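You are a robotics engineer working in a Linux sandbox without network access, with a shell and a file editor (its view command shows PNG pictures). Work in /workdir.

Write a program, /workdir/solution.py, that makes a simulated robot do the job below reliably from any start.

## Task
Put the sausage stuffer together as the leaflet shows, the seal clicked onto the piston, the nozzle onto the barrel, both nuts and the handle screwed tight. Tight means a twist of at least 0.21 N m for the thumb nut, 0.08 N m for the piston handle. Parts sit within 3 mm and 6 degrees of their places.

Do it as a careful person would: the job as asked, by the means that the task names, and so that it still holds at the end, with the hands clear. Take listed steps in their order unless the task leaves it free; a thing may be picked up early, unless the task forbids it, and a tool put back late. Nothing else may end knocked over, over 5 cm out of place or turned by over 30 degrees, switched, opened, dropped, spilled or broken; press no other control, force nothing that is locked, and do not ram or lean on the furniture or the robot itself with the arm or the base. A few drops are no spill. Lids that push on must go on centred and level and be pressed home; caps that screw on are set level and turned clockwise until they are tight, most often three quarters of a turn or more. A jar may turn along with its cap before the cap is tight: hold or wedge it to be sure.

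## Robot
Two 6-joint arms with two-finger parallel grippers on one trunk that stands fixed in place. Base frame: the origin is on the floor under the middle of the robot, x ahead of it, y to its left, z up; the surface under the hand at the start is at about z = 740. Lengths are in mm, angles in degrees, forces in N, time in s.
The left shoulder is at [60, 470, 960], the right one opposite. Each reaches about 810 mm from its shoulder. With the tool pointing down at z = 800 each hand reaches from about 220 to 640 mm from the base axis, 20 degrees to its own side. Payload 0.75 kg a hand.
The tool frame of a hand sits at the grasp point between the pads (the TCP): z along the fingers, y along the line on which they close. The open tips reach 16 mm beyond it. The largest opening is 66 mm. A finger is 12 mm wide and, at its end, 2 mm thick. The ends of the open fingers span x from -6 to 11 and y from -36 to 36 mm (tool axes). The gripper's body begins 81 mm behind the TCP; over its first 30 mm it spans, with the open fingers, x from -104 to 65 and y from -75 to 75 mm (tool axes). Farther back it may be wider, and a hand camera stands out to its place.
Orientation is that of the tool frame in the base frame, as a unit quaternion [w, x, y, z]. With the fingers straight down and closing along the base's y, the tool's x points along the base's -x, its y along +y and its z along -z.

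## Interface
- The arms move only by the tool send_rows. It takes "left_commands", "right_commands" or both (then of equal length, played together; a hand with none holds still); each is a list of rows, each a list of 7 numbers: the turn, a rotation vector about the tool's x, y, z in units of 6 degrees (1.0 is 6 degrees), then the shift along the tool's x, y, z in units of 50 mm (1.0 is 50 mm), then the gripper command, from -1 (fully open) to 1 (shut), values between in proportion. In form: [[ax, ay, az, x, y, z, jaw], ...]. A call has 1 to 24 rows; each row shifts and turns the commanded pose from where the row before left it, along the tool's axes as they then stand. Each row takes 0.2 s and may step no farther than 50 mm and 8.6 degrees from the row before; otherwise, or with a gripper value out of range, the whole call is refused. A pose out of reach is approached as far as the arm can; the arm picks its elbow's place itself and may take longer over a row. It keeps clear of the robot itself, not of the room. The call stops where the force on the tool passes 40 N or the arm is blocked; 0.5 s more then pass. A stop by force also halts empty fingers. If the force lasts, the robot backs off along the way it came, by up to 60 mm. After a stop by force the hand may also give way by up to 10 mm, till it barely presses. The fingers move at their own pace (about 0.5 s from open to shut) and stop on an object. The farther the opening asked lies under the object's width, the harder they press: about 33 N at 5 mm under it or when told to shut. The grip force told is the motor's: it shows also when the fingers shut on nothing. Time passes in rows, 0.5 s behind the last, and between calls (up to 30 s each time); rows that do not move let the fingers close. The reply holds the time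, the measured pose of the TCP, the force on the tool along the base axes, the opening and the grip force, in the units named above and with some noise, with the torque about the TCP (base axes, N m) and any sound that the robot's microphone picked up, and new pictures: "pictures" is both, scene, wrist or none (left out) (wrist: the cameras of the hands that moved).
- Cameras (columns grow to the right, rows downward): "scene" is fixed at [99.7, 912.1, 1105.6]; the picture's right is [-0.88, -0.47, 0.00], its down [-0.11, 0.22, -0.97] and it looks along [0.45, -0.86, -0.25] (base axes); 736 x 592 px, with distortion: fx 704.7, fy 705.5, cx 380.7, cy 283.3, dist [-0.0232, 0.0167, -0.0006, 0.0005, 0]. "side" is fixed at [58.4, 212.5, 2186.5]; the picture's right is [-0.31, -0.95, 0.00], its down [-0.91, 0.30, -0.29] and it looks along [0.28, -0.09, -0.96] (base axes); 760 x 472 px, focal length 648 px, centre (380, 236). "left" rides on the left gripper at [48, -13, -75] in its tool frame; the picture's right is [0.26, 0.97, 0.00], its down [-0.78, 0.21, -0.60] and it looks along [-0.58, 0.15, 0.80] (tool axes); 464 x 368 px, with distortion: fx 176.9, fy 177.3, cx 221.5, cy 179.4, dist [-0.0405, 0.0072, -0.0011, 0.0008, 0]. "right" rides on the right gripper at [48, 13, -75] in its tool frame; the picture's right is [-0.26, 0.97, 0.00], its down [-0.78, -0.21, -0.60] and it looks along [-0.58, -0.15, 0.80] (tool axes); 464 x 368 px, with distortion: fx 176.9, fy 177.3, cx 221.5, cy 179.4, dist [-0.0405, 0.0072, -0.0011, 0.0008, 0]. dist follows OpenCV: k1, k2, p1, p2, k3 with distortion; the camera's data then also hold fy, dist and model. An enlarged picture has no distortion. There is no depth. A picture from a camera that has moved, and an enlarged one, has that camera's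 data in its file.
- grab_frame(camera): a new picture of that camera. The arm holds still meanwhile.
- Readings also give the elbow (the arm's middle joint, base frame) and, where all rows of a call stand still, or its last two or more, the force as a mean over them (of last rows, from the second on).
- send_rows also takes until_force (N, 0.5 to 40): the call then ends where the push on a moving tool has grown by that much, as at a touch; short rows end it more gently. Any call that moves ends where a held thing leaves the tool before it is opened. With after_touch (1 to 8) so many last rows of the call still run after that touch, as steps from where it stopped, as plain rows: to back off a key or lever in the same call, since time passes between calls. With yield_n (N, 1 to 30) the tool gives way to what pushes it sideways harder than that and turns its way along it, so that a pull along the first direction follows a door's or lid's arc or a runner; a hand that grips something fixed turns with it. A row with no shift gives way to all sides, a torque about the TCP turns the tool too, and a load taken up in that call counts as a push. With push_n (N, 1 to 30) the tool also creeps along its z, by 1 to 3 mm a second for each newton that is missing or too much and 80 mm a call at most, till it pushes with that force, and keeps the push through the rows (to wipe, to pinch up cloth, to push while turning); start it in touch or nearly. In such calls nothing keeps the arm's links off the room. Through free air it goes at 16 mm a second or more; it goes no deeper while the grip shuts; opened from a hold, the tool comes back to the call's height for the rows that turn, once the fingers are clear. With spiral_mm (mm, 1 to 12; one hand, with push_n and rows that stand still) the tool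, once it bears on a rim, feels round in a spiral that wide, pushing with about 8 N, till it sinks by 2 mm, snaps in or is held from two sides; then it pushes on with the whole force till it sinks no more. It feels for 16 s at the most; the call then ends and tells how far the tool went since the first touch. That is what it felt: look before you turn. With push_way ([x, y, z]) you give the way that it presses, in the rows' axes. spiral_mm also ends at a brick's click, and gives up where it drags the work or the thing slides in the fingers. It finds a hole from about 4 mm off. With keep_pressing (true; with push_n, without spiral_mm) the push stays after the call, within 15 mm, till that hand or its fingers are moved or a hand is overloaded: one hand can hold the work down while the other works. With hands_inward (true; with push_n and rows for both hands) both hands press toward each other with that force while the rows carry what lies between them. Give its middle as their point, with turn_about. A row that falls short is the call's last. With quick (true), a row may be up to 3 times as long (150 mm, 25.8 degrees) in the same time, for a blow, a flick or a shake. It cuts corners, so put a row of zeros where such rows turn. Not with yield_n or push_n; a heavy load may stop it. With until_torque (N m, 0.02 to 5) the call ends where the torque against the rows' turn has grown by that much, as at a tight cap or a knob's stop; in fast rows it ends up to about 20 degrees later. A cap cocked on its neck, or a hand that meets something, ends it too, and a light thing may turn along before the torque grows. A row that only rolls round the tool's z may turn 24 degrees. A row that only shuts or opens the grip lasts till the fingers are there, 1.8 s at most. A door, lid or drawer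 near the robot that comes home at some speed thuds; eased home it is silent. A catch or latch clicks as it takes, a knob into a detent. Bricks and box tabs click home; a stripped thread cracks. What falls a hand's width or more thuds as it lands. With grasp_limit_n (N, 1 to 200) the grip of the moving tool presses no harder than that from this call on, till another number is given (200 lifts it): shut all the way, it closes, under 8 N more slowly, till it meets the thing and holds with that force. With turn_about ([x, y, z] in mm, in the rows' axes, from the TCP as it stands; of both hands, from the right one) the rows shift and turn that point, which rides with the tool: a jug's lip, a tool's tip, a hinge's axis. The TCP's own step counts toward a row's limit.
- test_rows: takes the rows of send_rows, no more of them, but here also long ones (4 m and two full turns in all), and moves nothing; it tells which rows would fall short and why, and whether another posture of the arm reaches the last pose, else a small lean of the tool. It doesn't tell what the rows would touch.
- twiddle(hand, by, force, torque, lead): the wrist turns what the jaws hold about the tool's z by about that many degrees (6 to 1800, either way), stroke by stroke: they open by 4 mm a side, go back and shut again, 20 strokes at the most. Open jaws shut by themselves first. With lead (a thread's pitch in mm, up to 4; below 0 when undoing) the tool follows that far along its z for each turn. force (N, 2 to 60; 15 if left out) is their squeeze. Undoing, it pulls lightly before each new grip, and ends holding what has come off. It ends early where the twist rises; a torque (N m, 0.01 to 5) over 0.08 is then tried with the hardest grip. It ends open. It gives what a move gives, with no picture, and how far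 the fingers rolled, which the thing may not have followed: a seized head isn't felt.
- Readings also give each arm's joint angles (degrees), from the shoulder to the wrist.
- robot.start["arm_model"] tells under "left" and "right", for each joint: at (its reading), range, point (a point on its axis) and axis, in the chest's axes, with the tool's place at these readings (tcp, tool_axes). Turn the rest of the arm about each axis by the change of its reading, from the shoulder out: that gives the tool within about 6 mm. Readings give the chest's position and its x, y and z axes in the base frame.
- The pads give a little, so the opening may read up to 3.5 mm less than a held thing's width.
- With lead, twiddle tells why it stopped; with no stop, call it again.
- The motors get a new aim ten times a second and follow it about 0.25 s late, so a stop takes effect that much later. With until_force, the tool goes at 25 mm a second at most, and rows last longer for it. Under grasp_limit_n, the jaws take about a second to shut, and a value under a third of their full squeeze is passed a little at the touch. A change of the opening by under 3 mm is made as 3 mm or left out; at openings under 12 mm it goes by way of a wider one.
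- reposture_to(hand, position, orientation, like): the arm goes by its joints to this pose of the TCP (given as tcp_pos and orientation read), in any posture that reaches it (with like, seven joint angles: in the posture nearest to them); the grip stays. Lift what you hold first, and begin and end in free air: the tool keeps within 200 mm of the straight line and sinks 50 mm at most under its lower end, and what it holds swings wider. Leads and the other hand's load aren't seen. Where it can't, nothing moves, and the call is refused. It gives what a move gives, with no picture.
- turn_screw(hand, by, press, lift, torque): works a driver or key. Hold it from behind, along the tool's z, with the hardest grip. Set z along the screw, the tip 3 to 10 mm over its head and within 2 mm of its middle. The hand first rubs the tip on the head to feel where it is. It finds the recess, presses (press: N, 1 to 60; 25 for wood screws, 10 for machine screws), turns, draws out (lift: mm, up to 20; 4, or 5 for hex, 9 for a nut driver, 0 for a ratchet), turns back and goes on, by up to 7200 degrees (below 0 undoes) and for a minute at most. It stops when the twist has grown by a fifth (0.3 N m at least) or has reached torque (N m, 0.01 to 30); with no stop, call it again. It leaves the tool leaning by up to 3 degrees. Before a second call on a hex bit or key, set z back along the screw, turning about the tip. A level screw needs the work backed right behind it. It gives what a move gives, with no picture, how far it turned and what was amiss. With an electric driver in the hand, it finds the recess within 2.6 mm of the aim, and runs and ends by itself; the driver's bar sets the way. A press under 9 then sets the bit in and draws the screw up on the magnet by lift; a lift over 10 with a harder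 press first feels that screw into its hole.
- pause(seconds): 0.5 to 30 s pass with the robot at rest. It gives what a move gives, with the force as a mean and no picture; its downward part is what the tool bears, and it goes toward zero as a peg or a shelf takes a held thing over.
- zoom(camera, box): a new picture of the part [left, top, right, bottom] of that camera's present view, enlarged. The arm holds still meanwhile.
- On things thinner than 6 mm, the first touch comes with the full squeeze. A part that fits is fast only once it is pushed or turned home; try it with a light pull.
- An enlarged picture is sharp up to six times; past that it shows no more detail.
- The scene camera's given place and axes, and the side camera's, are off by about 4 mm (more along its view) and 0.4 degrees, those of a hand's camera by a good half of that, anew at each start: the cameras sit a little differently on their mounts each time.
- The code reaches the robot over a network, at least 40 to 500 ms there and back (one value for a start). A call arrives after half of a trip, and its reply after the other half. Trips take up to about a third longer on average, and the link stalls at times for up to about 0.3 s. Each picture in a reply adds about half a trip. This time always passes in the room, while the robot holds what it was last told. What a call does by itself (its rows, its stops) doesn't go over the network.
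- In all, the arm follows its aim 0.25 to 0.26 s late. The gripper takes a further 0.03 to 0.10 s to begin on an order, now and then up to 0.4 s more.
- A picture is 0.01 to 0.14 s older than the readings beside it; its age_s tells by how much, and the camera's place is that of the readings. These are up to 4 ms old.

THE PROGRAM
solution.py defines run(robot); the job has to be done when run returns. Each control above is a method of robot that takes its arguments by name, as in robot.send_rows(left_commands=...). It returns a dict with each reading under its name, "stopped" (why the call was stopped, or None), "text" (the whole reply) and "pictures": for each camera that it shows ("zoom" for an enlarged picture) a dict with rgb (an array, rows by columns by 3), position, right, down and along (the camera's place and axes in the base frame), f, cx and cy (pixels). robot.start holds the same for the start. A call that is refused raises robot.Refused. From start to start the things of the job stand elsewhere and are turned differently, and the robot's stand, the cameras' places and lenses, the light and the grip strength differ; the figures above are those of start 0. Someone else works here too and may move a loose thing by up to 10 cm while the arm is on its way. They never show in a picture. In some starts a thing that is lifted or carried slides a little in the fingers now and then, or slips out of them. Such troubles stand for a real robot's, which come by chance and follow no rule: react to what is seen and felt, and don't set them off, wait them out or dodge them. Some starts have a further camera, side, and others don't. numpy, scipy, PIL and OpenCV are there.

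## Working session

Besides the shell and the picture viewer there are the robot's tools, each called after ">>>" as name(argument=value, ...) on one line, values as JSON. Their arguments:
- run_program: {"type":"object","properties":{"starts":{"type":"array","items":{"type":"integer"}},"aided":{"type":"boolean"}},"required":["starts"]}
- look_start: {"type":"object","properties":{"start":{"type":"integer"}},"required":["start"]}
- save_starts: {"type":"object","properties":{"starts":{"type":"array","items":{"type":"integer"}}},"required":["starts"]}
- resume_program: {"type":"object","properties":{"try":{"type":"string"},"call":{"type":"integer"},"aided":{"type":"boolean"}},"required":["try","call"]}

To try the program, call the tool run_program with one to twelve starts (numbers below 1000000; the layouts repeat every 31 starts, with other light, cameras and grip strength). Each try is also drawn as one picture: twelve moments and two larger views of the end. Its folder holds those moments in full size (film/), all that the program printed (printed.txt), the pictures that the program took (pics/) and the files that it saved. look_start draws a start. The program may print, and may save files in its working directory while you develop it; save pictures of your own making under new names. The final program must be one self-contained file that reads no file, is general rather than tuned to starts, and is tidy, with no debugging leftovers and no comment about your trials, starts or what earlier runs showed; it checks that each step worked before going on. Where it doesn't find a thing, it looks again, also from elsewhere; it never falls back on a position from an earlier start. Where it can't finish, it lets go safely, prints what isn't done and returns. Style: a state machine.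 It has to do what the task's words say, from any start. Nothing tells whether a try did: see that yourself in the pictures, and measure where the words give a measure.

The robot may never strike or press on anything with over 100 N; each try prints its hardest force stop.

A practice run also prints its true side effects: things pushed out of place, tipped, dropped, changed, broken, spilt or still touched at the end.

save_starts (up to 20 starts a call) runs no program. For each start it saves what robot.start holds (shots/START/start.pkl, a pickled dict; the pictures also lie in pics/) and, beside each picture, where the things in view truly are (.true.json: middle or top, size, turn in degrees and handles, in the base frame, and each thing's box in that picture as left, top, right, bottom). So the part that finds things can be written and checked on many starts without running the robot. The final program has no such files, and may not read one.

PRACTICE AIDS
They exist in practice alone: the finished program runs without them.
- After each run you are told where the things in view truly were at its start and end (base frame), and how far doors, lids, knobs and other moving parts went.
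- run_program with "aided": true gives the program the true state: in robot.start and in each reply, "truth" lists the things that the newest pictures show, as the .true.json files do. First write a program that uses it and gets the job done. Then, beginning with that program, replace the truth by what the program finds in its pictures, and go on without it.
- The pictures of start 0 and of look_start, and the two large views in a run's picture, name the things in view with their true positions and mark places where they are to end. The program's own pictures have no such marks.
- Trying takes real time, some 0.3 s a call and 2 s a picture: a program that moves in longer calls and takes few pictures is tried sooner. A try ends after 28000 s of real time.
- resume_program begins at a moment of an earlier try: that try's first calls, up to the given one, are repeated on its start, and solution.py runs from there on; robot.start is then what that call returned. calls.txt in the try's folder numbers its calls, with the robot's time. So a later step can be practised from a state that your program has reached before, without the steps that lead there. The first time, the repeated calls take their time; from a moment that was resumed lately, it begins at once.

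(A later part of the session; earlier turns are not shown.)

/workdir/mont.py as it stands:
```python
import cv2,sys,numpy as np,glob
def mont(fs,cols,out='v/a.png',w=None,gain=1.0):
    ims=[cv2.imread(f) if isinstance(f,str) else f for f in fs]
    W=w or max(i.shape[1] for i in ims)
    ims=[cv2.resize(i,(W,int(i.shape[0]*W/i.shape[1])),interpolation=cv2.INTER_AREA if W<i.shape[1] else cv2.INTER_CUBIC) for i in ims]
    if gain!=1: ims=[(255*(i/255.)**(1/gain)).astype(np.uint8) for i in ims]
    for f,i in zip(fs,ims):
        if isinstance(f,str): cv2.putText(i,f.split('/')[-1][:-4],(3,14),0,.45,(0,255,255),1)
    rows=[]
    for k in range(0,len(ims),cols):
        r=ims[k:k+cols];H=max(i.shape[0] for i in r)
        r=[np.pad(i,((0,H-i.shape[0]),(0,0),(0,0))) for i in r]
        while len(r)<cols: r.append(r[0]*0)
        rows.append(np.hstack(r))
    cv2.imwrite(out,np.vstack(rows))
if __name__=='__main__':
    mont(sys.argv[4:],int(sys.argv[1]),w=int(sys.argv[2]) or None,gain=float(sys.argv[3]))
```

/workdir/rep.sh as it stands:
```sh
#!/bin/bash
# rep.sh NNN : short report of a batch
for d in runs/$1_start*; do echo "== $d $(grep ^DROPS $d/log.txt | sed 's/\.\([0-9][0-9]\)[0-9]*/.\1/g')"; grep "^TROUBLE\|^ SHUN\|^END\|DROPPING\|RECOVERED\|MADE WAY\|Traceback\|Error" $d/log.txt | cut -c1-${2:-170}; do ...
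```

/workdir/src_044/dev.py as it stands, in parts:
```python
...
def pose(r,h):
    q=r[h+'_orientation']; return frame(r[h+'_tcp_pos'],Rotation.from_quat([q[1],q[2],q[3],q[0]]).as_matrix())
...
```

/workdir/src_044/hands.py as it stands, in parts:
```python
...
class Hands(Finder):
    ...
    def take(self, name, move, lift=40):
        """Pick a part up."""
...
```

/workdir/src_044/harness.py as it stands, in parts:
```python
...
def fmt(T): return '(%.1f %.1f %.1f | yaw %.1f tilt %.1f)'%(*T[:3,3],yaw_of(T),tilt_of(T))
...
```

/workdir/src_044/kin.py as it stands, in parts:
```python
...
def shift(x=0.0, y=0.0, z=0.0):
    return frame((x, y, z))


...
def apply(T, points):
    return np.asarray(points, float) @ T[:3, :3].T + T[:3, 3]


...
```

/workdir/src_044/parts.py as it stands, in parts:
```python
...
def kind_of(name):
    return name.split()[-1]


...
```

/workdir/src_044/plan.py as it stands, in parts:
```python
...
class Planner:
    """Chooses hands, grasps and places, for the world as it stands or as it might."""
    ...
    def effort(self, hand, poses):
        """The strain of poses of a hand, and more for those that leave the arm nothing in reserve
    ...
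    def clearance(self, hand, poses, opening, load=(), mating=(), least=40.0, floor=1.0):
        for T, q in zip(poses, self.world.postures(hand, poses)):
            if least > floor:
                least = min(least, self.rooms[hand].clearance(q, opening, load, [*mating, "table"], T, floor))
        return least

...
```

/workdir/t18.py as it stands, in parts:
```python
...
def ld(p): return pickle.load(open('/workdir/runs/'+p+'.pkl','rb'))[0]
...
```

```bash
cd /workdir && ./rep.sh 045 200 | grep -v "^TROUBLE.*brought" | awk '!s[$0]++' | head -90
```

```text
== runs/045_start62 DROPS {'first nut': 0.75, 'piston': 0.62}
DROPPING piston (465.4 -159.5 937.5 | yaw 113.4 tilt 0.4) call 243
TROUBLE PISTON Dropped('the piston was let fall') call 245
 RECOVERED PISTON piston(432.5 -193.1 772.9 | yaw 30.3 tilt 94.2)
TROUBLE PISTON Trouble('the piston is not where it was') call 264
 RECOVERED PISTON piston(707.1 25.4 778.5 | yaw -72.9 tilt 100.0)
TROUBLE NUT Dropped('the first nut slipped out of the left hand') call 457
 RECOVERED NUT first nut(464.5 306.2 744.0 | yaw 10.4 tilt 0.0)
  MADE WAY right go > fit_screw > start_thread > claim
END done ['barrel', 'bridge', 'first nut', 'handle', 'nozzle', 'piston', 'seal', 'second nut'] clock 1301 real 2195
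== runs/045_start63 DROPS {'barrel': 0.57}
DROPPING barrel (496.0 121.8 840.6 | yaw 87.1 tilt 1.5) call 106
TROUBLE BARREL Dropped('the barrel was let fall') call 108
 RECOVERED BASE barrel(490.4 68.7 740.0 | yaw 74.8 tilt 0.1)
  MADE WAY left go > fit_screw > start_thread > claim
END done ['barrel', 'bridge', 'first nut', 'handle', 'nozzle', 'piston', 'seal', 'second nut'] clock 1196 real 2058
== runs/045_start64 DROPS {'barrel': 0.38, 'second nut': 0.57}
DROPPING barrel (473.6 188.7 862.2 | yaw -174.0 tilt 0.3) call 95
TROUBLE BARREL Dropped('the barrel was let fall') call 97
 RECOVERED BASE barrel(462.4 238.2 783.8 | yaw -148.5 tilt 88.6); nozzle(328.3 242.3 759.6 | yaw 173.8 tilt 6.8)
DROPPING second nut (433.3 -329.7 884.6 | yaw 127.4 tilt 4.6) call 548
TROUBLE NUT Dropped('the second nut was let fall') call 550
 RECOVERED NUT second nut(440.7 -337.9 763.7 | yaw 9.7 tilt 180.0)
 RECOVERED NUT second nut(440.4 -338.3 763.7 | yaw 9.6 tilt 180.0)
 RECOVERED NUT second nut(440.5 -338.2 763.8 | yaw 9.6 tilt 180.0)
 RECOVERED NUT second nut(440.5 -338.2 763.9 | yaw 9.6 tilt 179.9)
END done ['barrel', 'bridge', 'first nut', 'nozzle', 'piston', 'seal'] clock 1013 real 1606
== runs/045_start65 DROPS {'first nut': 0.78, 'barrel': 0.46}
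DROPPING barrel (463.2 59.8 815.5 | yaw 164.0 tilt 0.4) call 51
TROUBLE BARREL Dropped('the barrel was let fall') call 53
 RECOVERED BASE barrel(429.2 -10.6 788.2 | yaw -117.7 tilt 94.5)
 RECOVERED BASE barrel(431.3 -9.6 785.6 | yaw -116.4 tilt 94.4)
 RECOVERED BASE barrel(431.3 -9.3 786.7 | yaw -116.3 tilt 93.9)
 RECOVERED BASE barrel(431.3 -9.4 786.8 | yaw -116.3 tilt 93.8)
END done [] clock 314 real 539
== runs/045_start67 DROPS {'piston': 0.67, 'handle': 0.74}
DROPPING piston (446.2 -138.7 941.1 | yaw 48.3 tilt 0.9) call 274
TROUBLE PISTON Dropped('the piston was let fall') call 276
 RECOVERED PISTON piston(619.5 -151.6 782.4 | yaw 93.6 tilt 100.2)
DROPPING handle (369.0 -104.6 987.1 | yaw 160.3 tilt 1.1) call 645
TROUBLE HANDLE Dropped('the handle was let fall') call 647
 RECOVERED HANDLE handle(345.6 -143.6 742.7 | yaw 45.2 tilt 16.4)
 RECOVERED HANDLE handle(346.6 -144.8 740.5 | yaw 45.8 tilt 16.4)
 SHUN the handle can't be taken as planned [] bring > fetch > relay > take > reach_for call 704
END done ['barrel', 'bridge', 'first nut', 'handle', 'nozzle', 'piston', 'seal', 'second nut'] clock 1522 real 2479
== runs/045_start68 DROPS {'nozzle': 0.22, 'piston': 0.51}
DROPPING nozzle (340.2 84.1 823.3 | yaw 150.1 tilt 1.6) call 123
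TROUBLE NOZZLE Dropped('the nozzle was let fall') call 125
 RECOVERED NOZZLE nozzle(353.7 146.1 763.9 | yaw -148.7 tilt 0.0)
 RECOVERED NOZZLE nozzle(352.9 146.4 763.9 | yaw -149.2 tilt 0.0)
 RECOVERED NOZZLE nozzle(352.4 146.9 763.8 | yaw -149.3 tilt 0.1)
 RECOVERED NOZZLE nozzle(352.4 147.0 763.8 | yaw -149.3 tilt 0.2)
END done ['barrel'] clock 312 real 463
== runs/045_start69 DROPS {'barrel': 0.33, 'nozzle': 0.30}
DROPPING barrel (525.9 226.9 846.3 | yaw 122.7 tilt 2.3) call 118
TROUBLE BARREL Dropped('the barrel was let fall') call 120
 RECOVERED BASE barrel(547.6 271.3 784.3 | yaw 164.9 tilt 89.0)
 SHUN the barrel can't be taken as planned [] bring > fetch > take > reach_for call 165
DROPPING nozzle (307.6 221.5 906.1 | yaw -74.9 tilt 12.4) call 249
TROUBLE NOZZLE Dropped('the nozzle was let fall') call 251
 RECOVERED NOZZLE nozzle(296.8 231.3 764.0 | yaw -84.2 tilt 0.0)
END done ['barrel', 'bridge', 'first nut', 'handle', 'nozzle', 'piston', 'seal', 'second nut'] clock 1376 real 2251
== runs/045_start70 DROPS {'second nut': 0.17, 'piston': 0.21}
DROPPING piston (377.6 -369.6 847.6 | yaw -1.0 tilt 0.9) call 308
TROUBLE PISTON Dropped('the piston was let fall') call 310
 RECOVERED PISTON piston(379.1 -374.3 744.0 | yaw -1.8 tilt 0.1)
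DROPPING second nut (366.3 -277.1 809.9 | yaw 47.6 tilt 0.5) call 568
TROUBLE NUT Dropped('the second nut was let fall') call 570
 RECOVERED NUT second nut(366.9 -277.2 744.0 | yaw -12.0 tilt 0.0)
TROUBLE HANDLE Trouble('the handle is not where it was') call 700
 RECOVERED HANDLE handle(485.0 -326.1 744.0 | yaw 71.2 tilt 0.0)
END done ['barrel', 'bridge', 'first nut', 'handle', 'nozzle', 'piston', 'seal', 'second nut'] clock 1608 real 2541
== runs/045_start71 DROPS {'barrel': 0.37}
DROPPING barrel (488.0 227.3 879.3 | yaw 153.9 tilt 0.4) call 98
TROUBLE BARREL Dropped('the barrel was let fall') call 100
 RECOVERED BASE barrel(488.1 229.2 747.5 | yaw 151.9 tilt 8.0)
END done ['barrel', 'bridge', 'first nut', 'handle', 'nozzle', 'piston', 'seal', 'second nut'] clock 1193 real 2079
== runs/045_start72 DROPS {'second nut': 0.49, 'barrel': 0.59}
DROPPING barrel (460.6 159.9 905.5 | yaw 60.8 tilt 1.5) call 117
TROUBLE BARREL Dropped('the barrel was let fall') call 119
 RECOVERED BASE barrel(579.9 168.2 780.4 | yaw 130.3 tilt 89.0)
 RECOVERED BASE barrel(580.7 168.8 780.0 | yaw 130.4 tilt 88.6)
 RECOVERED BASE barrel(578.5 170.2 781.2 | yaw 130.2 tilt 89.6)
 RECOVERED BASE barrel(578.6 170.1 781.2 | yaw 130.2 tilt 89.6)
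END done [] clock 299 real 488
== runs/045_start73 DROPS {'barrel': 0.56}
DROPPING barrel (453.7 160.9 926.5 | yaw 76.4 tilt 1.1) call 95
 RECOVERED BASE barrel(292.1 90.6 781.4 | yaw -111.7 tilt 90.0)
 RECOVERED BASE barrel(292.3 91.7 777.4 | yaw -111.4 tilt 89.6)
 RECOVERED BASE barrel(289.9 88.4 777.2 | yaw -113.1 tilt 89.0)
```

```bash
cd /workdir && cat src/parts.py src/plan.py
```

```text
from shapes import *

# ------------------------------------------------------------------- parts

TABLE, TRAY_FLOOR = 740.0, 744.0
FEET, PLATE, CUP_FLOOR, CUP_TOP = 4.0, 18.0, 19.0, 52.0
POST_Y, POST_SHOULDER, STUD_TOP = 75.0, 150.0, 172.0
OUTLET_Z, COLLAR_X, SPIGOT_X, BARREL_TOP = 22.0, 55.0, 74.0, 110.0
FLANGE, HUB_TOP, ROD_TOP, PISTON_TOP = 8.0, 20.0, 175.0, 184.0
BRIDGE_THICKNESS, NUT_SEAT = 14.0, 164.0


def base_mesh():
    """Origin on the table under the cup; x out of the slot, y along the posts."""
    section = ((40.8, PLATE), (40.8, CUP_TOP), (47.2, CUP_TOP), (47.2, PLATE))
    cup = np.array([[r * heading(a + s * (360 - 2 * a)) + z * UP
                     for r, z in section for a in [np.degrees(np.arcsin(11.9 / r))]]
                    for s in np.linspace(0, 1, 45)])
    cup = np.array([np.tile(cup[0].mean(0), (4, 1)), *cup, np.tile(cup[-1].mean(0), (4, 1))])
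    edge = oblong(62.5, 100, 19.5)
    post = [(0, PLATE), (8, PLATE), (8, POST_SHOULDER), (3.9, POST_SHOULDER),
            (3.9, STUD_TOP - 1), (2.9, STUD_TOP), (0, STUD_TOP)]
    return Mesh((extrude([(edge, FEET), (edge, PLATE - 1), (oblong(61.5, 99, 18.5), PLATE)]), RED), (cup, RED),
                *[(revolve(post, 24, shift(y=y)), STEEL) for y in (POST_Y, -POST_Y)])


def barrel_mesh():
    """Origin in the middle of its bottom; x along the outlet."""
    body = [(0, 0), (40, 0), (40, 108), (42.5, 108), (42.5, BARREL_TOP), (37.9, BARREL_TOP), (37.9, 4), (0, 4)]
    outlet = [(11, 39), (11, 50), (14.5, 50), (14.5, COLLAR_X), (11, COLLAR_X), (11, SPIGOT_X - 1.2),
              (9.8, SPIGOT_X), (7.9, SPIGOT_X), (7.9, 40), (0, 40)]
    return Mesh((revolve(body), STEEL), (revolve(outlet, 24, shift(z=OUTLET_Z) @ ry(90)), STEEL))


def nozzle_mesh():
    """Origin in the wide mouth; x towards the thin end."""
    wall = [(11.3, 0), (15, 0), (15, 26), (9.5, 40), (7.5, 100), (6.1, 100), (6.1, 40), (11.3, 26), (11.3, 0)]
    return Mesh((revolve(wall, 32, ry(90)), WHITE))


def piston_mesh():
    """Origin in the middle of its face; x towards a corner of the six-sided rod."""
    head = [(0, 0), (34, 0), (36, 2), (36, FLANGE), (29, FLANGE), (29, HUB_TOP - 1.5), (27.5, HUB_TOP), (0, HUB_TOP)]
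    rod = [(0, HUB_TOP), (8, HUB_TOP), (8, ROD_TOP), (0, ROD_TOP)]
    stud = [(3.9, ROD_TOP), (3.9, PISTON_TOP - 1), (2.9, PISTON_TOP), (0, PISTON_TOP)]
    return Mesh((revolve(head), WHITE), (revolve(rod, 6), STEEL), (revolve(stud, 16), STEEL))


def seal_mesh():
    return Mesh((revolve([(29.3, 0), (35.5, 0), (36.5, 1), (36.5, 11), (35.5, 12), (29.3, 12), (29.3, 0)]), RED))


def bridge_mesh():
    """Origin under the middle hole; y along its length."""
    edge, top = oblong(17, 93, 16.5), BRIDGE_THICKNESS
    holes = [(revolve([(r + 0.01, top), (r, top), (r, top - 1)], 24, shift(y=y)), STEEL)
             for r, y in ((8.9, 0), (4.9, POST_Y), (4.9, -POST_Y))]
    return Mesh((extrude([(edge, 0), (edge, top)]), RED), *holes)


def nut_mesh():
    """Origin under the thread; x towards one of the six lobes."""
    lobes = np.array([(15 + np.cos(np.radians(6 * a))) * heading(a)[:2] for a in np.arange(0, 360, 7.5)])
    return Mesh((revolve([(0, 0), (10, 0), (10, 7)], 24), STEEL),
                (extrude([(lobes, 7), (lobes, 18), (lobes / 2, 19.7)]), BLACK))


def handle_mesh():
    """Origin under the thread; x along the bar."""
    bar = [(0, -50), (6, -50), (8.5, -47.5), (8.5, 47.5), (6, 50), (0, 50)]
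    return Mesh((revolve([(0, 0), (13, 0), (13, 28), (11, 30), (0, 30)], 32), BLACK),
                (revolve(bar, 24, shift(z=20) @ ry(90)), BLACK))


def tray_rings(levels):
    return extrude([(oblong(160 - inset, 140 - inset, 20 - inset), z) for inset, z in levels])


# Sections of a finger: z, least and greatest x, inner and outer y.
FINGER = np.array([(-76, -20.5, 20.5, 8.5, 27.5), (-57, -20.5, 20.5, 7.5, 27.5), (-55, -24.8, 24.9, 7.3, 27.5),
                   (-50, -28, 28.2, 7.2, 27.3), (-46.8, -27.3, 26.4, 6.65, 26.5), (-36.2, -23.1, 17.6, 5.5, 24.9),
                   (-28, -19.7, 16.2, 4.6, 21.8), (16, -1.7, 8.4, -0.3, 1.36)])
TIP_X, TIP_Z, WIDEST = 2.5, 16.0, 66.0


def finger_mesh(side):
    def loft(sections):
        return extrude([(rectangle(x0, x1, *sorted((side * y0, side * y1))), z) for z, x0, x1, y0, y1 in sections])
    return Mesh((loft(FINGER[:-2]), HIDDEN), (loft(FINGER[-3:]), STEEL))


MESH = {"base": base_mesh(), "barrel": barrel_mesh(), "nozzle": nozzle_mesh(), "piston": piston_mesh(),
        "seal": seal_mesh(), "bridge": bridge_mesh(), "nut": nut_mesh(), "handle": handle_mesh(),
        "tray": Mesh((tray_rings([(0.5, 0), (0, 8), (1.5, 10), (3.5, 10), (5, 4)]), STEEL))}
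RIM_MESH = Mesh((tray_rings([(-1, 0), (-1, 11), (6, 11), (6, 3)])[1:-1], HIDDEN))
FINGER_MESH = {side: finger_mesh(side) for side in (1, -1)}


def gripper_mesh(hand):
    y = -12.6 * (1 if hand == "left" else -1)
    blocks = [block(-23, 23, -76, 76, -101, -76), block(-38, 25, -22, 22, -200, -101), block(25, 65, y - 12, y + 12, -100, -80),
              block(-23.5, 23.5, -24, 24, -14, 14, shift(-88, 0, -121) @ ry(27)), block(-72, -38, -22, 22, -140, -112)]
    return Mesh(*[(rings, HIDDEN) for rings in blocks])


GRIPPER_MESH = {hand: gripper_mesh(hand) for hand in SIDE}
LINK_MESH = Mesh((block(-28, 28, -28, 28, -30, 330), HIDDEN))


def kind_of(name):
    return name.split()[-1]


def fingers(opening):
    return [(FINGER_MESH[side], shift(y=side * opening / 2)) for side in (1, -1)]
from route import *

# ------------------------------------------------- grasps, rests and joints

Grasp = namedtuple("Grasp", "pose width opening cost")
Rest = namedtuple("Rest", "pose period")
Joint = namedtuple("Joint", "target seats out entry precision span mating")
Move = namedtuple("Move", "cost hand grasp way")


def pinch(p, camera_side, lean=0.0, depth=0.0):
    """The tool frame whose pads meet at p, `depth` beyond the TCP."""
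    return tool_frame(p, camera_side, lean) @ shift(-1.5 - 0.11 * depth, 0, -depth)


def nip(p, camera_side, lean):
    """The tool frame whose fingertips have their lowest corner at p."""
    return tool_frame(p, camera_side, lean) @ shift(-TIP_X - 8 * np.sign(lean), 0, -TIP_Z)


def post_grasps(y):
    return [Grasp(pinch((0, y, 64), side, lean, 6), 16, 34, 0) for side in range(0, 360, 15) for lean in (55, 68, -50)]


def wall_grasps(leans):
    return [Grasp(rz(around) @ pinch((39.5, 0, BARREL_TOP - 10), side, lean), 3 + (lean / 24) ** 2, 26, (lean / 20) ** 2)
            for around in range(0, 360, 15) for side in (90, -90) for lean in leans]


# The grasps, in a part's own frame, in which it can be fitted.
GRASPS = {
    "barrel": wall_grasps(range(-30, 31, 15)),
    "nozzle": [Grasp(rx(roll) @ pinch((47, 0, 0), side, sign * lean, depth), 18.5, 40,
                     (roll / 25) ** 2 + ((lean - 20) / 40) ** 2 + (depth - 5) / 5)
               for side, sign in ((0, 1), (180, -1)) for roll in range(-30, 31, 15)
               for lean in range(-15, 61, 15) for depth in (5, 10)],
    "seal": [Grasp(rz(around) @ nip((32.9, -2 * np.sign(side * lean), 5), side, lean), 7, 24, 0)
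             for around in range(0, 360, 20) for side in (90, -90) for lean in (54, -44)],
    "piston": [Grasp(pinch((0, 0, 160), side, lean, 3), 16, 40, (lean / 45) ** 2)
               for side in range(0, 360, 20) for lean in (0, 20, 40, 60, 75, -20, -40)],
    "bridge": [Grasp(nip((0, y, 2.5), side, lean), 34, 56, (lean / 25) ** 2 + (y / 20) ** 2)
               for y in (0, 20, -20) for side in (90, -90) for lean in range(-30, 46, 15)],
    "nut": [Grasp(tool_frame((0, 0, z), side), 28.5, opening, cost + (z - 20) / 4)
            for side in range(30, 360, 60) for z in (20, 25) for opening, cost in ((48, 0), (38, 1.5))],
    "handle": [Grasp(tool_frame((0, 0, 24), side), 26, opening, cost)
               for side in (0, 180) for opening, cost in ((46, 0), (36, 1.5))],
}
# Further grasps, good for moving a part to another place or onto another side.
SPARE_GRASPS = {
    "barrel": wall_grasps((-45, 45)), "nozzle": [], "bridge": [],
    "seal": [Grasp(rz(around) @ nip((32.9, 0, 3), side, lean), 7, 24, 0)
             for around in range(0, 360, 30) for side in (90, -90) for lean in (0, 25)],
    "piston": [Grasp(pinch((0, 0, z), side, lean, 8), 16, 36, 1)
               for z in (60, 110) for side in range(0, 360, 20) for lean in (40, 60, 80, -40, -60)],
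    "nut": [Grasp(pinch((0, 0, z), side, lean, 11), width, 44, cost + abs(12.5 - z) / 3)
            for first, width, cost in ((30, 28.5, 0), (0, 31.5, 1)) for side in range(first, 360, 60)
            for z in (15, 12.5, 9.5) for lean in range(-180, 180, 15)],
    "handle": [Grasp(pinch((0, 0, 17), side, lean, 6), 26, 44, (lean / 50) ** 2)
               for side in (0, 180) for lean in (20, 40, 55, -20, -40)]
    + [Grasp(shift(x, 0, 20) @ rx(roll) @ pinch((0, 0, 0), side, lean, depth), 17, opening, 1.5 + (depth > 9))
       for x in (28, -28) for roll in range(-180, 180, 15) for side in (0, 180) for lean in (0, 30, -30)
       for depth, opening in ((8, 34), (13, 24))],
}
PRESS_GAP = 6.0
SEAL_PRESSES = [Grasp(nip((0, 0, 12 + PRESS_GAP), side, lean), 64, 64, 0)
                for side in range(0, 360, 10) for lean in (54, -48)]


def lying(kind, R, period=360):
    """The rest of a part that is turned by R, with its middle over the origin."""
    x, y, _ = apply(R, MESH[kind].middle)
    return Rest(shift(-x, -y, -apply(R, MESH[kind].triangles)[..., 2].min()) @ R, period)


# How a part can lie on a level surface, the usual way first, and the turn after which it looks the same.
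RESTS = {
    "base": [Rest(np.eye(4), 360)],
    "tray": [Rest(rz(105), 180)],
    "barrel": [Rest(np.eye(4), 360), *[lying("barrel", ry(88.7) @ rz(roll)) for roll in (66, -66)],
               lying("barrel", rx(180))],
    "nozzle": [lying("nozzle", ry(5.8)), Rest(shift(-50, 0, 20), 360)],
    "seal": [Rest(np.eye(4), 1)],
    "piston": [Rest(np.eye(4), 60), lying("piston", ry(100))],
    "bridge": [Rest(np.eye(4), 180)],
    "nut": [Rest(np.eye(4), 60), *[lying("nut", ry(tilt) @ rz(30)) for tilt in (90, 58)], lying("nut", rx(180), 60)],
    "handle": [Rest(np.eye(4), 180), lying("handle", rx(90)), lying("handle", rx(180), 180)],
}


def turned(seat, step):
    return [seat @ rz(angle) for angle in range(0, 360, step)]


# Where each part belongs: its seats in the target, the way out of them, how far out it first meets
# the target, how well it has to be lined up there, the size of the view for that, and what it may touch.
JOINTS = {
    "barrel": Joint("base", [shift(z=CUP_FLOOR)], UP, 33, (0.4, 0.4, 0.8, 0.4, 0.4, 0.6), 70, ["base"]),
    "nozzle": Joint("barrel", [shift(COLLAR_X, 0, OUTLET_Z) @ rx(roll) for roll in range(-75, 76, 15)],
                    heading(0), 19, (0.6, 0.3, 0.3, 99, 0.6, 0.6), 55, ["base", "barrel"]),
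    "seal": Joint("piston", turned(shift(z=17), 20), UP, 170, (1, 1, 1.5, 1.5, 1.5, 99), 55, ["piston"]),
    "piston": Joint("barrel", turned(shift(z=4), 15), UP, 106, (0.5, 0.5, 1, 0.5, 0.5, 99), 55, ["barrel", "base"]),
    "bridge": Joint("base", turned(shift(z=POST_SHOULDER), 180), UP, 57, (0.5, 0.5, 1, 0.5, 0.5, 0.4), 95,
                    ["base", "piston"]),
    "nut": Joint("base", [seat for y in (POST_Y, -POST_Y) for seat in turned(shift(0, y, NUT_SEAT), 20)],
                 UP, 8, (0.3, 0.3, 0.6, 1, 1, 99), 35, ["base", "bridge"]),
    "handle": Joint("piston", turned(shift(z=ROD_TOP), 20), UP, 9, (0.3, 0.3, 0.6, 1, 1, 99), 50, ["piston"]),
}
NUTS = ("first nut", "second nut")
LOOSE_PARTS = ("barrel", "nozzle", "seal", "piston", "bridge", *NUTS, "handle")
HOVER, BACK_OFF, RELAY_COST = 16.0, 45.0, 6.0
GRIPPER_CORNERS = np.array([(x, y, z) for x, half, z in ((-5, 8, 16), (10, 8, 16), (-23, 76, -76), (23, 76, -76),
                                                         (-100, 24, -100), (65, 20, -76)) for y in (half, -half)])


def is_mounted(world, name):
    return name in world.parts and world.parents[name] == JOINTS[kind_of(name)].target


def free_seats(world, name):
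    joint = JOINTS[kind_of(name)]
    taken = [world.locals[nut][:3, 3] for nut in NUTS if name in NUTS and nut != name and is_mounted(world, nut)]
    return [seat for seat in joint.seats if all(np.linalg.norm(seat[:3, 3] - p) > 30 for p in taken)]


def rank(T):
    """0 for a part that is the right way up, 1 on its side, 2 upside down."""
    return round(tilt_of(T) / 90)


class Planner:
    """Chooses hands, grasps and places, for the world as it stands or as it might."""

    def __init__(self, world):
        self.world = world
        self.rooms = {hand: Room(world, hand, other_arm=False, table_weight=4) for hand in SIDE}

    def effort(self, hand, poses):
        """The strain of poses of a hand, and more for those that leave the arm nothing in reserve
        or are like one that it has lately failed to get to."""
        q = self.world.postures(hand, poses)
        cost = strain(q) + (np.fmax(42 - q[..., 2], 0) / 3) ** 2
        for T in [T for failed, T in self.world.dead_ends if failed == hand]:
            off = poses - T
            cost = cost + 5 * ((np.linalg.norm(off[..., :3, 3], axis=-1) < 150)
                               & (np.linalg.norm(off[..., :3, :3], axis=(-1, -2)) < 0.55))
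        return cost

    def clearance(self, hand, poses, opening, load=(), mating=(), least=40.0, floor=1.0):
        for T, q in zip(poses, self.world.postures(hand, poses)):
            if least > floor:
                least = min(least, self.rooms[hand].clearance(q, opening, load, [*mating, "table"], T, floor))
        return least

    def choose(self, name, ways, grasps, mating=(), hands=tuple(SIDE), extra=0.0, back_off=BACK_OFF):
        """The easiest move of a part, or None. Each way lists the poses that the part has to take."""
        world, at, ways, options = self.world, self.world.pose(name), np.array(ways), []
        if not len(ways):
            return None
        grasps = [g for g in grasps if apply(at @ g.pose, GRIPPER_CORNERS)[:, 2].min() > TABLE]
        G = np.array([g.pose for g in grasps]).reshape(-1, 1, 4, 4)
        approach = at @ G @ [shift(z=-back) for back in (0, back_off / 2, back_off)]
        for hand in hands:
            taking = self.effort(hand, approach).max(1)
            usable = np.flatnonzero(np.isfinite(taking))
            costs = self.effort(hand, ways @ G[usable, None]).max(2, initial=0) + extra
            for g, row in zip(usable, costs + taking[usable, None]):
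                options += [(row[w] + grasps[g].cost, hand, g, w) for w in np.argsort(row)[:12] if np.isfinite(row[w])]
        spare, best, group = {}, None, world.group(name)
        for cost, hand, g, w in sorted(options)[:2000]:
            if best is not None and cost > best.cost - 0.4:
                break
            grasp = grasps[g]
            if (hand, g) not in spare:
                closing = [self.rooms[hand].finger_room(approach[g, 0], width, [part for part, _ in group])
                           for width in np.arange(grasp.width, grasp.opening, 6)]
                spare[hand, g] = self.clearance(hand, approach[g], grasp.opening, least=min(closing, default=40))
            if spare[hand, g] > 1:
                load = [(part, inv(grasp.pose) @ local) for part, local in group]
                least = self.clearance(hand, ways[w, ::-1] @ grasp.pose, grasp.width + 7, load, mating, spare[hand, g])
                cost += (max(9 - least, 0) / 4) ** 2
                if least > 1 and (best is None or cost < best.cost):
                    best = Move(cost, hand, grasp, ways[w])
        return best

    def take(self, name, grasps, hands=tuple(SIDE), back_off=BACK_OFF):
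        """The easiest way of merely taking hold of a part, or None."""
        return self.choose(name, np.zeros((1, 0, 4, 4)), grasps, hands=hands, back_off=back_off)

    def onward(self, hand, ways, mating=(), extra=0.0):
        """The easiest of some ways for the part that a hand holds, or None."""
        load, opening = self.world.group(hand), self.world.openings[hand] + 7
        held = next(local for part, local in load if self.world.parents[part] == hand)
        costs, options = self.effort(hand, ways @ inv(held)).max(1) + extra, []
        for w in np.argsort(costs)[:min(60, np.isfinite(costs).sum())]:
            if not options or costs[w] < min(options)[0]:
                least = self.clearance(hand, ways[w, ::-1] @ inv(held), opening, load, mating, floor=-2)
                options += [(costs[w] + (max(9 - least, 0) / 4) ** 2, w)] if least > -2 else []
        return ways[min(options)[1]] if options else None

    def ways_in(self, name):
        joint = JOINTS[kind_of(name)]
        steps = np.linspace(joint.entry + HOVER, 0, 2 + joint.entry // 60)
        target = self.world.pose(joint.target)
        return np.array([[target @ frame(x * joint.out) @ seat for x in steps] for seat in free_seats(self.world, name)])

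    def direct(self, name):
        """The move that brings a part from where it lies into its seat, or None."""
        return self.choose(name, self.ways_in(name), GRASPS[kind_of(name)], JOINTS[kind_of(name)].mating)

    def spots(self, name, count=6000, any_way_up=False):
        """Free places on the table and the trays for a part: upright, or on its side if it is upside down now."""
        world, kind, scatter = self.world, kind_of(name), np.random.default_rng(0)
        low, high = work_area(world)
        rests = np.array([rest.pose for rest in RESTS[kind][:2 if any_way_up or rank(world.pose(name)) == 2 else 1]
                          if kind != "nozzle" or tilt_of(rest.pose)])
        places = twists(scatter.uniform((max(low[0], 215), low[1], 0, 0, 0, -180), (*high, 0, 0, 0, 180), (count, 6)))
        places[:, 2, 3] = np.minimum(floor_height(world, places[:, :3, 3]), TRAY_FLOOR)
        poses = places @ rests[np.arange(count) % len(rests)]
        X = scatter.permutation(PART_POINTS[kind])[:30] @ poses[:, :3, :3].transpose(0, 2, 1) + poses[:, None, :3, 3]
        X[..., 2] = np.minimum(X[..., 2], TABLE + 9)
        room = self.rooms["left"].gaps(X.reshape(-1, 3), ["table", *[part for part, _ in world.group(name)]])
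        inside = ((X[..., :2] > low) & (X[..., :2] < high)).all((1, 2))
        return poses[inside & (room.reshape(count, -1).min(1) > 10)]

    def put_aside(self, name, spots, extra, grasps=None, hands=tuple(SIDE)):
        """The easiest move of a part to one of the spots, each with an extra cost."""
        reach = [np.maximum(np.linalg.norm(spots[:, :3, 3] - shoulder(hand), axis=1),
                            np.linalg.norm(self.world.pose(name)[:3, 3] - shoulder(hand))) for hand in hands]
        guess = extra + (np.maximum(np.min(reach, 0) - 630, 0) / 50) ** 2 + 1000 * (np.min(reach, 0) > 790)
        order = np.argsort(guess)[:min(250, np.isfinite(extra).sum())]
        ways = np.stack([shift(z=30) @ spots[order], spots[order]], 1)
        grasps = grasps or GRASPS[kind_of(name)] + SPARE_GRASPS[kind_of(name)]
        return self.choose(name, ways, grasps, hands=hands, extra=extra[order])

    def prospects(self, name, poses):
        """For each pose of a part: about how hard it is to fit from there, and how remote it is otherwise."""
        world, grasps = self.world, GRASPS[kind_of(name)]
        G, onward, remote = np.array([g.pose for g in grasps]), [], []
        ranks = np.array([rank(T) for T in poses])
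        for hand in SIDE:
            giving = self.effort(hand, self.ways_in(name) @ G[:, None, None]).max(2).min(1)
            giving += [g.cost for g in grasps]
            best = np.argsort(giving)[:24]
            onward.append((self.effort(hand, poses[:, None] @ G[best]) + giving[best]).min(1))
            remote.append(giving.min() + np.maximum(np.linalg.norm(poses[:, :3, 3] - shoulder(hand), axis=1), 450) / 15)
        return np.where(ranks == 0, np.min(onward, 0), np.inf), np.min(remote, 0) + 30 * ranks

    def moves(self, name, relays=3, aside=None, spots=None):
        """The moves that bring a part into its seat, by way of other places if need be; none if there is no way.
        With `aside`, the planner of the world in which the first move is made, that one is to one of `spots`."""
        direct = None if aside else self.direct(name)
        found = [[direct]] if direct else []
        if relays and (not direct or direct.cost > RELAY_COST + 4):
            spots = self.spots(name) if spots is None else spots
            onward, remote = self.prospects(name, np.r_[spots, [self.world.pose(name)]])
            nearer = np.where((remote < remote[-1] - 4) | bool(aside), remote, np.inf)
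            for extra, further in [(onward[:-1], 0)] * 4 + [(nearer[:-1], relays - 1)] * 2 * (not direct and relays > 1):
                move = (aside or self).put_aside(name, spots, extra)
                if move:
                    off = np.linalg.norm(spots - move.way[-1], axis=(1, 2))
                    rest = Planner(self.world.imagine(name, move.way[-1])).moves(name, further)
                    if rest:
                        found.append([move._replace(cost=move.cost - extra[off.argmin()] + RELAY_COST), *rest])
                        break
                    extra[off < 30] = np.inf
                else:
                    extra[:] = np.inf
        return min(found, key=lambda moves: sum(move.cost for move in moves), default=[])
```

```bash
cd /workdir && cat t18.py; cat m.sh; ls runs/045_start65/*.pkl runs/045_start72/*.pkl runs/045_start73/*.pkl runs/045_start68/*.pkl runs/045_start64/*.pkl| tr '\n' ' '; for s in 65 72 73 68 64; do ls runs/045_start$s/ov | tail -1; done; cat src/room.py
```

```text
import sys; sys.path.insert(0,'/workdir/src')
import os; os.makedirs('/tmp/off',exist_ok=True); os.chdir('/tmp/off')
from harness import *
def why(room,q,opening,load=()):
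    T=room.world.tool(room.hand,q); f=FINGER_POINTS+[0,opening/2,0]; j=chain(room.hand,q)[1]
    out=[]
    sets=[('fing',apply(T,np.r_[f,f*[1,-1,1]]),0),('body',apply(T,BODY_POINTS[room.hand]),2),('arm',np.r_[np.linspace(j[2],j[3],9),np.linspace(j[3],apply(T,(0,0,-150)),3)],40)]+[(n,apply(T@l,PART_POINTS[kind_of(n)]),0) for n,l in load]
    for n,p,m in sets:
        d=room.distances(p).min(1)-m+1000*np.isin(room.names,[a for a,_ in load]); out.append('%s:%s %.0f'%(n,room.names[d.argmin()],d.min()))
    return ' '.join(out)
def show(job,hand,goal,opening=None):
    W=job.world; a=job.arms[hand]; room=Room(W,hand); q=W.solve(hand,goal,W.postures(hand,goal)); opening=max(opening or 0,a.opening)
    print(hand,fmt(a.pose),np.round(a.q),why(room,a.q,opening,a.load)); print(' ->',fmt(goal),np.round(q),why(room,q,opening,a.load))
    for r in (40,90,150):
        for q0 in (a.q,q):
            h=lifted(hand,q0,r); print('  lift',r,None if h is None else (np.round(h),np.round([room.clearance(x,opening,a.load) for x in between(hand,q0,h)])))
    print('route',route(room,a.q,q,opening,a.load) is not None)
def ld(p): return pickle.load(open('/workdir/runs/'+p+'.pkl','rb'))[0]
home=lambda hand: tool_frame((310, 420 * SIDE[hand], 1070), 180 - 12 * SIDE[hand])
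if __name__=='__main__':
    j=ld('038_start2/state_68'); m=Planner(j.world).direct('barrel'); show(j,'left',j.world.pose('barrel')@m.grasp.pose@shift(z=-110),26)
    j=ld('038_start2/state_158'); m=Planner(j.world).direct('seal'); show(j,'right',j.world.pose('seal')@m.grasp.pose@shift(z=-110),26);show(j,'right',j.world.pose('seal')@m.grasp.pose@shift(z=-45),26)
    j=ld('038_start4/state_51'); show(j,'right',home('right'))
    j=ld('038_start4/state_232'); P=Planner(j.world); w=P.onward('left',P.ways_in('nozzle'),['base','barrel']); show(j,'left',w[0]@inv(j.world.locals['nozzle']))
#!/bin/bash
# m.sh rundir cols width pic...
d=$1; c=$2; w=$3; shift 3; fs=""
for n in "$@"; do fs="$fs $(printf "%s/ov/%03d.jpg" $d $n)"; done
python3 /workdir/mont.py $c $w 1 $fs
runs/045_start64/state_0.pkl runs/045_start64/state_115.pkl runs/045_start64/state_185.pkl runs/045_start64/state_228.pkl runs/045_start64/state_312.pkl runs/045_start64/state_348.pkl runs/045_start64/state_38.pkl runs/045_start64/state_401.pkl runs/045_start64/state_528.pkl runs/045_start64/state_550.pkl runs/045_start64/state_561.pkl runs/045_start64/state_571.pkl runs/045_start64/state_579.pkl runs/045_start64/state_586.pkl runs/045_start64/state_60.pkl runs/045_start64/state_80.pkl runs/045_start64/state_97.pkl runs/045_start65/state_0.pkl runs/045_start65/state_114.pkl runs/045_start65/state_130.pkl runs/045_start65/state_32.pkl runs/045_start65/state_53.pkl runs/045_start65/state_81.pkl runs/045_start65/state_98.pkl runs/045_start68/state_0.pkl runs/045_start68/state_107.pkl runs/045_start68/state_125.pkl runs/045_start68/state_141.pkl runs/045_start68/state_156.pkl runs/045_start68/state_169.pkl runs/045_start68/state_181.pkl runs/045_start68/state_49.pkl runs/045_start68/state_68.pkl runs/045_start72/state_0.pkl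 runs/045_start72/state_119.pkl runs/045_start72/state_137.pkl runs/045_start72/state_154.pkl runs/045_start72/state_168.pkl runs/045_start72/state_181.pkl runs/045_start72/state_39.pkl runs/045_start72/state_60.pkl runs/045_start72/state_79.pkl runs/045_start72/state_99.pkl runs/045_start73/state_0.pkl runs/045_start73/state_144.pkl runs/045_start73/state_162.pkl runs/045_start73/state_176.pkl runs/045_start73/state_189.pkl runs/045_start73/state_44.pkl runs/045_start73/state_61.pkl runs/045_start73/state_76.pkl runs/045_start73/state_97.pkl 228.jpg
192.jpg
530.jpg
161.jpg
316.jpg
from world import *

# --------------------------------------------------------------- clearance


def prism(hx, hy, r, z0, z1, T=np.eye(4), wall=1e6):
    """A solid for distance tests: a rounded rectangle, hollow if `wall` is given, from z0 to z1."""
    return T @ shift(z=(z0 + z1) / 2), (hx, hy, r, wall, (z1 - z0) / 2)


def cylinder(r, z0, z1, T=np.eye(4), wall=1e6):
    return prism(r, r, r, z0, z1, T, wall)


def box(x0, x1, y0, y1, z0, z1):
    return prism((x1 - x0) / 2, (y1 - y0) / 2, 0, z0, z1, shift((x0 + x1) / 2, (y0 + y1) / 2))


def limb(a, b, r):
    return cylinder(r, -r / 2, np.linalg.norm(b - a) + r / 2, frame(a, swing(UP, b - a)))


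SOLIDS = {
    "base": [prism(62.5, 100, 19.5, 0, PLATE), cylinder(47.2, PLATE, CUP_TOP, wall=6.4),
             *[cylinder(r, 0, z, shift(y=y)) for y in (POST_Y, -POST_Y) for r, z in ((8, POST_SHOULDER), (4, STUD_TOP))]],
    "barrel": [cylinder(40.5, 0, BARREL_TOP, wall=2.6), cylinder(12.5, 40, SPIGOT_X, shift(z=OUTLET_Z) @ ry(90))],
    "nozzle": [cylinder(15, 0, 30, ry(90)), cylinder(9, 30, 100, ry(90))],
    "piston": [cylinder(36, 0, FLANGE), cylinder(29, 0, HUB_TOP), cylinder(7.8, 0, ROD_TOP), cylinder(4, 0, PISTON_TOP)],
    "seal": [cylinder(36.5, 0, 12, wall=7.2)],
    "bridge": [prism(17, 93, 16.5, 0, BRIDGE_THICKNESS)],
    "nut": [cylinder(15.5, 0, 19)],
    "handle": [cylinder(13, 0, 30), cylinder(8.5, -50, 50, shift(z=20) @ ry(90))],
    "tray": [prism(160, 140, 20, 0, 10, wall=5)],
}
# The two rests on the left tray that the nozzle lies on at first, in the nozzle's frame, and that frame in the tray's.
CRADLE, CRADLED = [box(9, 17, -19.5, 19.5, -20, 1), box(70, 78, -12.5, 12.5, -20, 1)], shift(8, 75, 24)
ROBOT = [box(-400, 180, -630, 630, 0, 830), *[cylinder(80, -130, 40, frame(shoulder(hand))) for hand in SIDE]]
TRAYS = ("left tray", "right tray")
BERTH = {"arm": 15, "robot": 6, "clutter": 5}


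def gripper_body(hand):
    y = -12.6 * SIDE[hand]
    return [box(-23, 23, -76, 76, -101, -76), box(-38, 25, -22, 22, -145, -101), box(25, 65, y - 12, y + 12, -100, -76),
            prism(23.5, 24, 0, -14, 14, shift(-88, 0, -121) @ ry(27)), box(-72, -38, -22, 22, -140, -112)]


def skin(solids, spacing):
    """Points on the surface of solids."""
    points = []
    for T, (hx, hy, r, _, hz) in solids:
        corners = oblong(hx, hy, r, int(r * 1.6 / spacing) + 2)
        sides = zip(corners, np.roll(corners, -1, 0))
        ring = np.concatenate([np.linspace(a, b, int(np.ceil(np.linalg.norm(b - a) / spacing - 1e-6)), endpoint=False)
                               for a, b in sides])
        points += [apply(T, np.c_[ring, np.full(len(ring), z)]) for z in np.linspace(-hz, hz, int(2 * hz / spacing) + 2)]
    return np.concatenate(points)


def finger_points():
    z = np.r_[16, 12, 7, np.arange(0, -72, -8.0)]
    x0, x1, y0, y1 = (np.interp(z, FINGER[:, 0], FINGER[:, k]) for k in (1, 2, 3, 4))
    x0, x1 = np.minimum(x0, TIP_X - 8), np.maximum(x1, TIP_X + 8)
    return np.concatenate([np.c_[x0 + s * (x1 - x0), y, z] for s in (0, 0.33, 0.67, 1) for y in (y0, y1)])


FINGER_POINTS = finger_points()
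BODY_POINTS = {hand: skin(gripper_body(hand), 12) for hand in SIDE}
PART_POINTS = {kind: skin(solids, 12) for kind, solids in SOLIDS.items()}


def floor_height(world, points):
    """The height of what a loose part would rest on at each point."""
    height = np.full(len(points), TABLE)
    for name, half, rise in [(tray, (157, 137), TRAY_FLOOR - TABLE) for tray in TRAYS] + [("base", (62, 100), PLATE)]:
        if name in world.parts:
            height[(abs(apply(inv(world.pose(name)), points)[:, :2]) < half).all(1)] = TABLE + rise
    return height


def work_area(world):
    """Least and greatest x and y of the part of the table that the trays show to be there."""
    corners = np.concatenate([apply(world.pose(tray), PART_POINTS["tray"])[:, :2] for tray in TRAYS])
    return corners.min(0), corners.max(0)


def cradle_pose(world):
    """Where the cradle is. While the nozzle lies in it, that tells it better than the tray does."""
    T = world.pose("left tray") @ CRADLED
    if world.footing("nozzle") == "nozzle":
        nozzle = world.pose("nozzle")
        if gap(nozzle, T)[0] < 40 and nozzle[2, 3] > T[2, 3] - 3 and abs(wrap(yaw_of(nozzle) - yaw_of(T))) < 12:
            return shift(*nozzle[:2, 3], T[2, 3]) @ rz(yaw_of(nozzle))
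    return T


def thing_solids(world):
    found = [("table", *box(-400, 1500, -1500, 1500, 0, TABLE))] + [("robot", *solid) for solid in ROBOT]
    for name in world.parts:
        T = world.pose(name)
        found += [(name, T @ local, size) for local, size in SOLIDS[kind_of(name)]]
        if name in TRAYS:
            found.append(("table", *prism(160, 140, 20, 0, TRAY_FLOOR - TABLE, T)))
        if name == "left tray":
            found += [("cradle", cradle_pose(world) @ local, size) for local, size in CRADLE]
    if all(tray in world.parts for tray in TRAYS):
        back = max(world.pose(name)[0, 3] + (170 if name in TRAYS else 130)
                   for name in (*TRAYS, "base") if name in world.parts)
        found.append(("clutter", *prism(300, 1500, 0, -100, 300, shift(back, 0, TABLE) @ ry(15) @ shift(300))))
    return found


def arm_solids(world, hand):
    T, points, half = world.pose(hand), chain(hand, world.joints[hand])[1], world.openings[hand] / 2
    solids = gripper_body(hand) + [box(-28, 28, -half - 28, half + 28, -76, -25),
                                   box(-18, 16, -half - 20, half + 20, -25, 16)]
    if world.screwing == hand:
        solids += [cylinder(110, -150, -76), cylinder(half + 32, -76, -25)]
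    limbs = [limb(a, b, 45) for a, b in zip(points[1:4], [*points[2:4], apply(T, (0, 0, -150))])]
    return [("arm", T @ local, size) for local, size in solids] + [("arm", *solid) for solid in limbs]


class Room:
    """What one arm has to keep clear of, as the world model stands."""

    def __init__(self, world, hand, things=True, other_arm=True, table_weight=1.0):
        self.world, self.hand = world, hand
        found = (thing_solids(world) if things else []) + (arm_solids(world, OTHER[hand]) if other_arm else [])
        self.names = np.array([name for name, _, _ in found])
        self.back = np.array([inv(T)[:3] for _, T, _ in found], np.float32)
        self.sizes = np.array([size for _, _, size in found], np.float32)
        self.berth = np.array([BERTH.get(name, 0) for name in self.names], np.float32)
        self.weight = np.where(self.names == "table", table_weight, 1.0)

    def distances(self, points, which=slice(None)):
        X = self.back[which] @ np.r_[points.T, [np.ones(len(points))]].astype(np.float32)
        hx, hy, r, wall, hz = self.sizes[which].T[:, :, None]
        a, b = abs(X[:, 0]) - hx + r, abs(X[:, 1]) - hy + r
        flat = np.hypot(np.maximum(a, 0), np.maximum(b, 0)) + np.minimum(np.maximum(a, b), 0) - r
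        flat, up = np.maximum(flat, -flat - wall), abs(X[:, 2]) - hz
        inside = np.minimum(np.maximum(flat, up), 0)
        return np.hypot(np.maximum(flat, 0), np.maximum(up, 0)) + inside - self.berth[which, None]

    def nearest(self, points, ignore=(), within=40):
        """The least distance from the points to any solid."""
        middle = (points.min(0) + points.max(0)) / 2
        near = self.distances(middle[None])[:, 0] < np.linalg.norm(points - middle, axis=1).max() + within
        for name in ignore:
            near &= self.names != name
        return float((self.distances(points, near).min(1) * self.weight[near]).min(initial=within))

    def gaps(self, points, ignore=()):
        """The distance from each point to the nearest solid."""
        return self.distances(points, ~np.isin(self.names, ignore)).min(0, initial=1000)

    def finger_room(self, T, opening, ignore=()):
        finger = FINGER_POINTS + [0, opening / 2, 0]
        return self.nearest(apply(T, np.r_[finger, finger * [1, -1, 1]]), ignore)

    def clearance(self, q, opening, load=(), mating=(), T=None, enough=-np.inf):
        """Room to spare for the arm at q; no more is tested once it is under `enough`. `load` lists the
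        carried parts with their poses in the hand. They may touch the things `mating`."""
        T = self.world.tool(self.hand, q) if T is None else T
        carried = [name for name, _ in load]
        least = self.finger_room(T, opening, carried)
        if least > enough:
            least = min(least, self.nearest(apply(T, BODY_POINTS[self.hand]), carried) - 2)
        for name, local in load:
            if least > enough:
                least = min(least, self.nearest(apply(T @ local, PART_POINTS[kind_of(name)]), [*carried, *mating]))
        if least > enough:
            joints = chain(self.hand, q)[1]
            arm = np.r_[np.linspace(joints[2], joints[3], 9), np.linspace(joints[3], apply(T, (0, 0, -150)), 3)]
            least = min(least, self.nearest(arm, carried, 80) - 40)
        return least
```

```bash
cd /workdir && cat > t40.py <<'E'
from t18 import *
for p,n in (('045_start65/state_81','barrel'),('045_start72/state_137','barrel'),('045_start73/state_144','barrel'),('045_start68/state_141','nozzle'),('045_start64/state_561','second nut')):
    j=ld(p); W=j.world; P=Planner(W); k=kind_of(n); T=W.pose(n)
    print('==',p,fmt(T),'axis',np.round(T[:3,2],2),'x',np.round(T[:3,0],2),'base',fmt(W.pose('base')))
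    G=GRASPS[k]+SPARE_GRASPS[k]
    G1=[g for g in G if apply(T@g.pose,GRIPPER_CORNERS)[:,2].min()>TABLE]
    print(' grasps',len(G),'above table',len(G1))
    for h in SIDE:
        e=np.array([P.effort(h,T@g.pose@np.array([shift(z=-b) for b in (0,22,45)])).max() for g in G1])
        ok=[(round(x,1),round(P.clearance(h,T@g.pose@np.array([shift(z=-b) for b in (0,22,45)]),g.opening,floor=-50),1)) for x,g in zip(e,G1) if np.isfinite(x)]
        print(' ',h,len(ok),sorted(ok)[:12], 'clear',sum(c>1 for _,c in ok))
    t=time.time(); m=P.take(n,G); print(' take',m and (m.cost,m.hand),time.time()-t)
E
python3 t40.py; python3 mont.py 3 520 1 runs/045_start65/film/*11* runs/045_start72/film/*11* runs/045_start73/film/*11* runs/045_start68/film/*11* runs/045_start64/film/*11* 2>&1 | tail -1; ls runs/045_start65/film
```

```text
== 045_start65/state_81 (429.2 -10.6 788.2 | yaw -117.7 tilt 94.5) axis [ 0.91 -0.41 -0.08] x [-0.38 -0.72 -0.58] base (502.1 -191.3 740.0 | yaw -169.9 tilt 0.1)
 grasps 336 above table 62
  left 0 [] clear 0
  right 0 [] clear 0
 take None 0.002302885055541992
== 045_start72/state_137 (579.9 168.2 780.4 | yaw 130.3 tilt 89.0) axis [0.76 0.65 0.02] x [-0.6   0.7  -0.39] base (288.3 0.2 739.9 | yaw -12.3 tilt 0.0)
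 grasps 336 above table 96
  left 0 [] clear 0
  right 0 [] clear 0
 take None 0.0022919178009033203
== 045_start73/state_144 (292.1 90.6 781.4 | yaw -111.7 tilt 90.0) axis [-0.93  0.37 -0.  ] x [-0.37 -0.92 -0.1 ] base (315.3 -36.4 740.0 | yaw 8.9 tilt 0.1)
 grasps 336 above table 87
  left 51 [(np.float64(0.0), -73.7), (np.float64(0.0), -66.6), (np.float64(0.0), -51.2), (np.float64(0.0), -50.5), (np.float64(0.1), -71.7), (np.float64(0.1), -61.9), (np.float64(0.2), -74.3), (np.float64(0.2), -72.6), (np.float64(0.2), -60.5), (np.float64(0.2), -55.3), (np.float64(0.2), -52.9), (np.float64(0.2), -52.7)] clear 0
  right 3 [(np.float64(0.0), -73.7), (np.float64(0.3), -72.6), (np.float64(2.3), -50.5)] clear 0
 take None 0.02810955047607422
== 045_start68/state_141 (353.7 146.1 763.9 | yaw -148.7 tilt 0.0) axis [0. 0. 1.] x [-0.85 -0.52  0.  ] base (336.1 -45.4 740.1 | yaw 69.8 tilt 0.1)
 grasps 120 above table 110
  left 94 [(np.float64(0.0), -54.8), (np.float64(0.0), -51.0), (np.float64(0.0), -48.3), (np.float64(0.0), -48.0), (np.float64(0.0), -44.8), (np.float64(0.0), -42.6), (np.float64(0.0), -40.7), (np.float64(0.0), -39.5), (np.float64(0.0), -30.6), (np.float64(0.0), -30.0), (np.float64(0.0), -23.1), (np.float64(0.0), -22.1)] clear 43
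  right 32 [(np.float64(0.0), -21.4), (np.float64(0.0), -21.0), (np.float64(0.0), -7.3), (np.float64(0.0), -3.3), (np.float64(0.0), 4.4), (np.float64(0.0), 4.4), (np.float64(0.0), 4.6), (np.float64(0.0), 4.9), (np.float64(0.1), -13.8), (np.float64(0.1), -12.5), (np.float64(0.2), -48.3), (np.float64(0.2), -48.0)] clear 8
 take None 0.06981277465820312
== 045_start64/state_561 (440.7 -337.9 763.7 | yaw 9.7 tilt 180.0) axis [ 0.  0. -1.] x [0.99 0.17 0.  ] base (392.1 -49.3 740.1 | yaw -155.0 tilt 0.0)
 grasps 888 above table 264
  left 0 [] clear 0
  right 197 [(np.float64(0.0), -76.2), (np.float64(0.0), -75.6), (np.float64(0.0), -74.8), (np.float64(0.0), -72.5), (np.float64(0.0), -71.9), (np.float64(0.0), -71.1), (np.float64(0.0), -54.9), (np.float64(0.0), -51.9), (np.float64(0.0), -51.2), (np.float64(0.0), -50.4), (np.float64(0.0), -50.1), (np.float64(0.0), -45.9)] clear 72
 take (np.float64(0.4406807703528557), 'right') 0.0161283016204834
00_0s.png
01_13s.png
02_40s.png
03_50s.png
04_75s.png
05_86s.png
06_107s.png
07_123s.png
08_164s.png
09_217s.png
10_279s.png
11_315s.png
```

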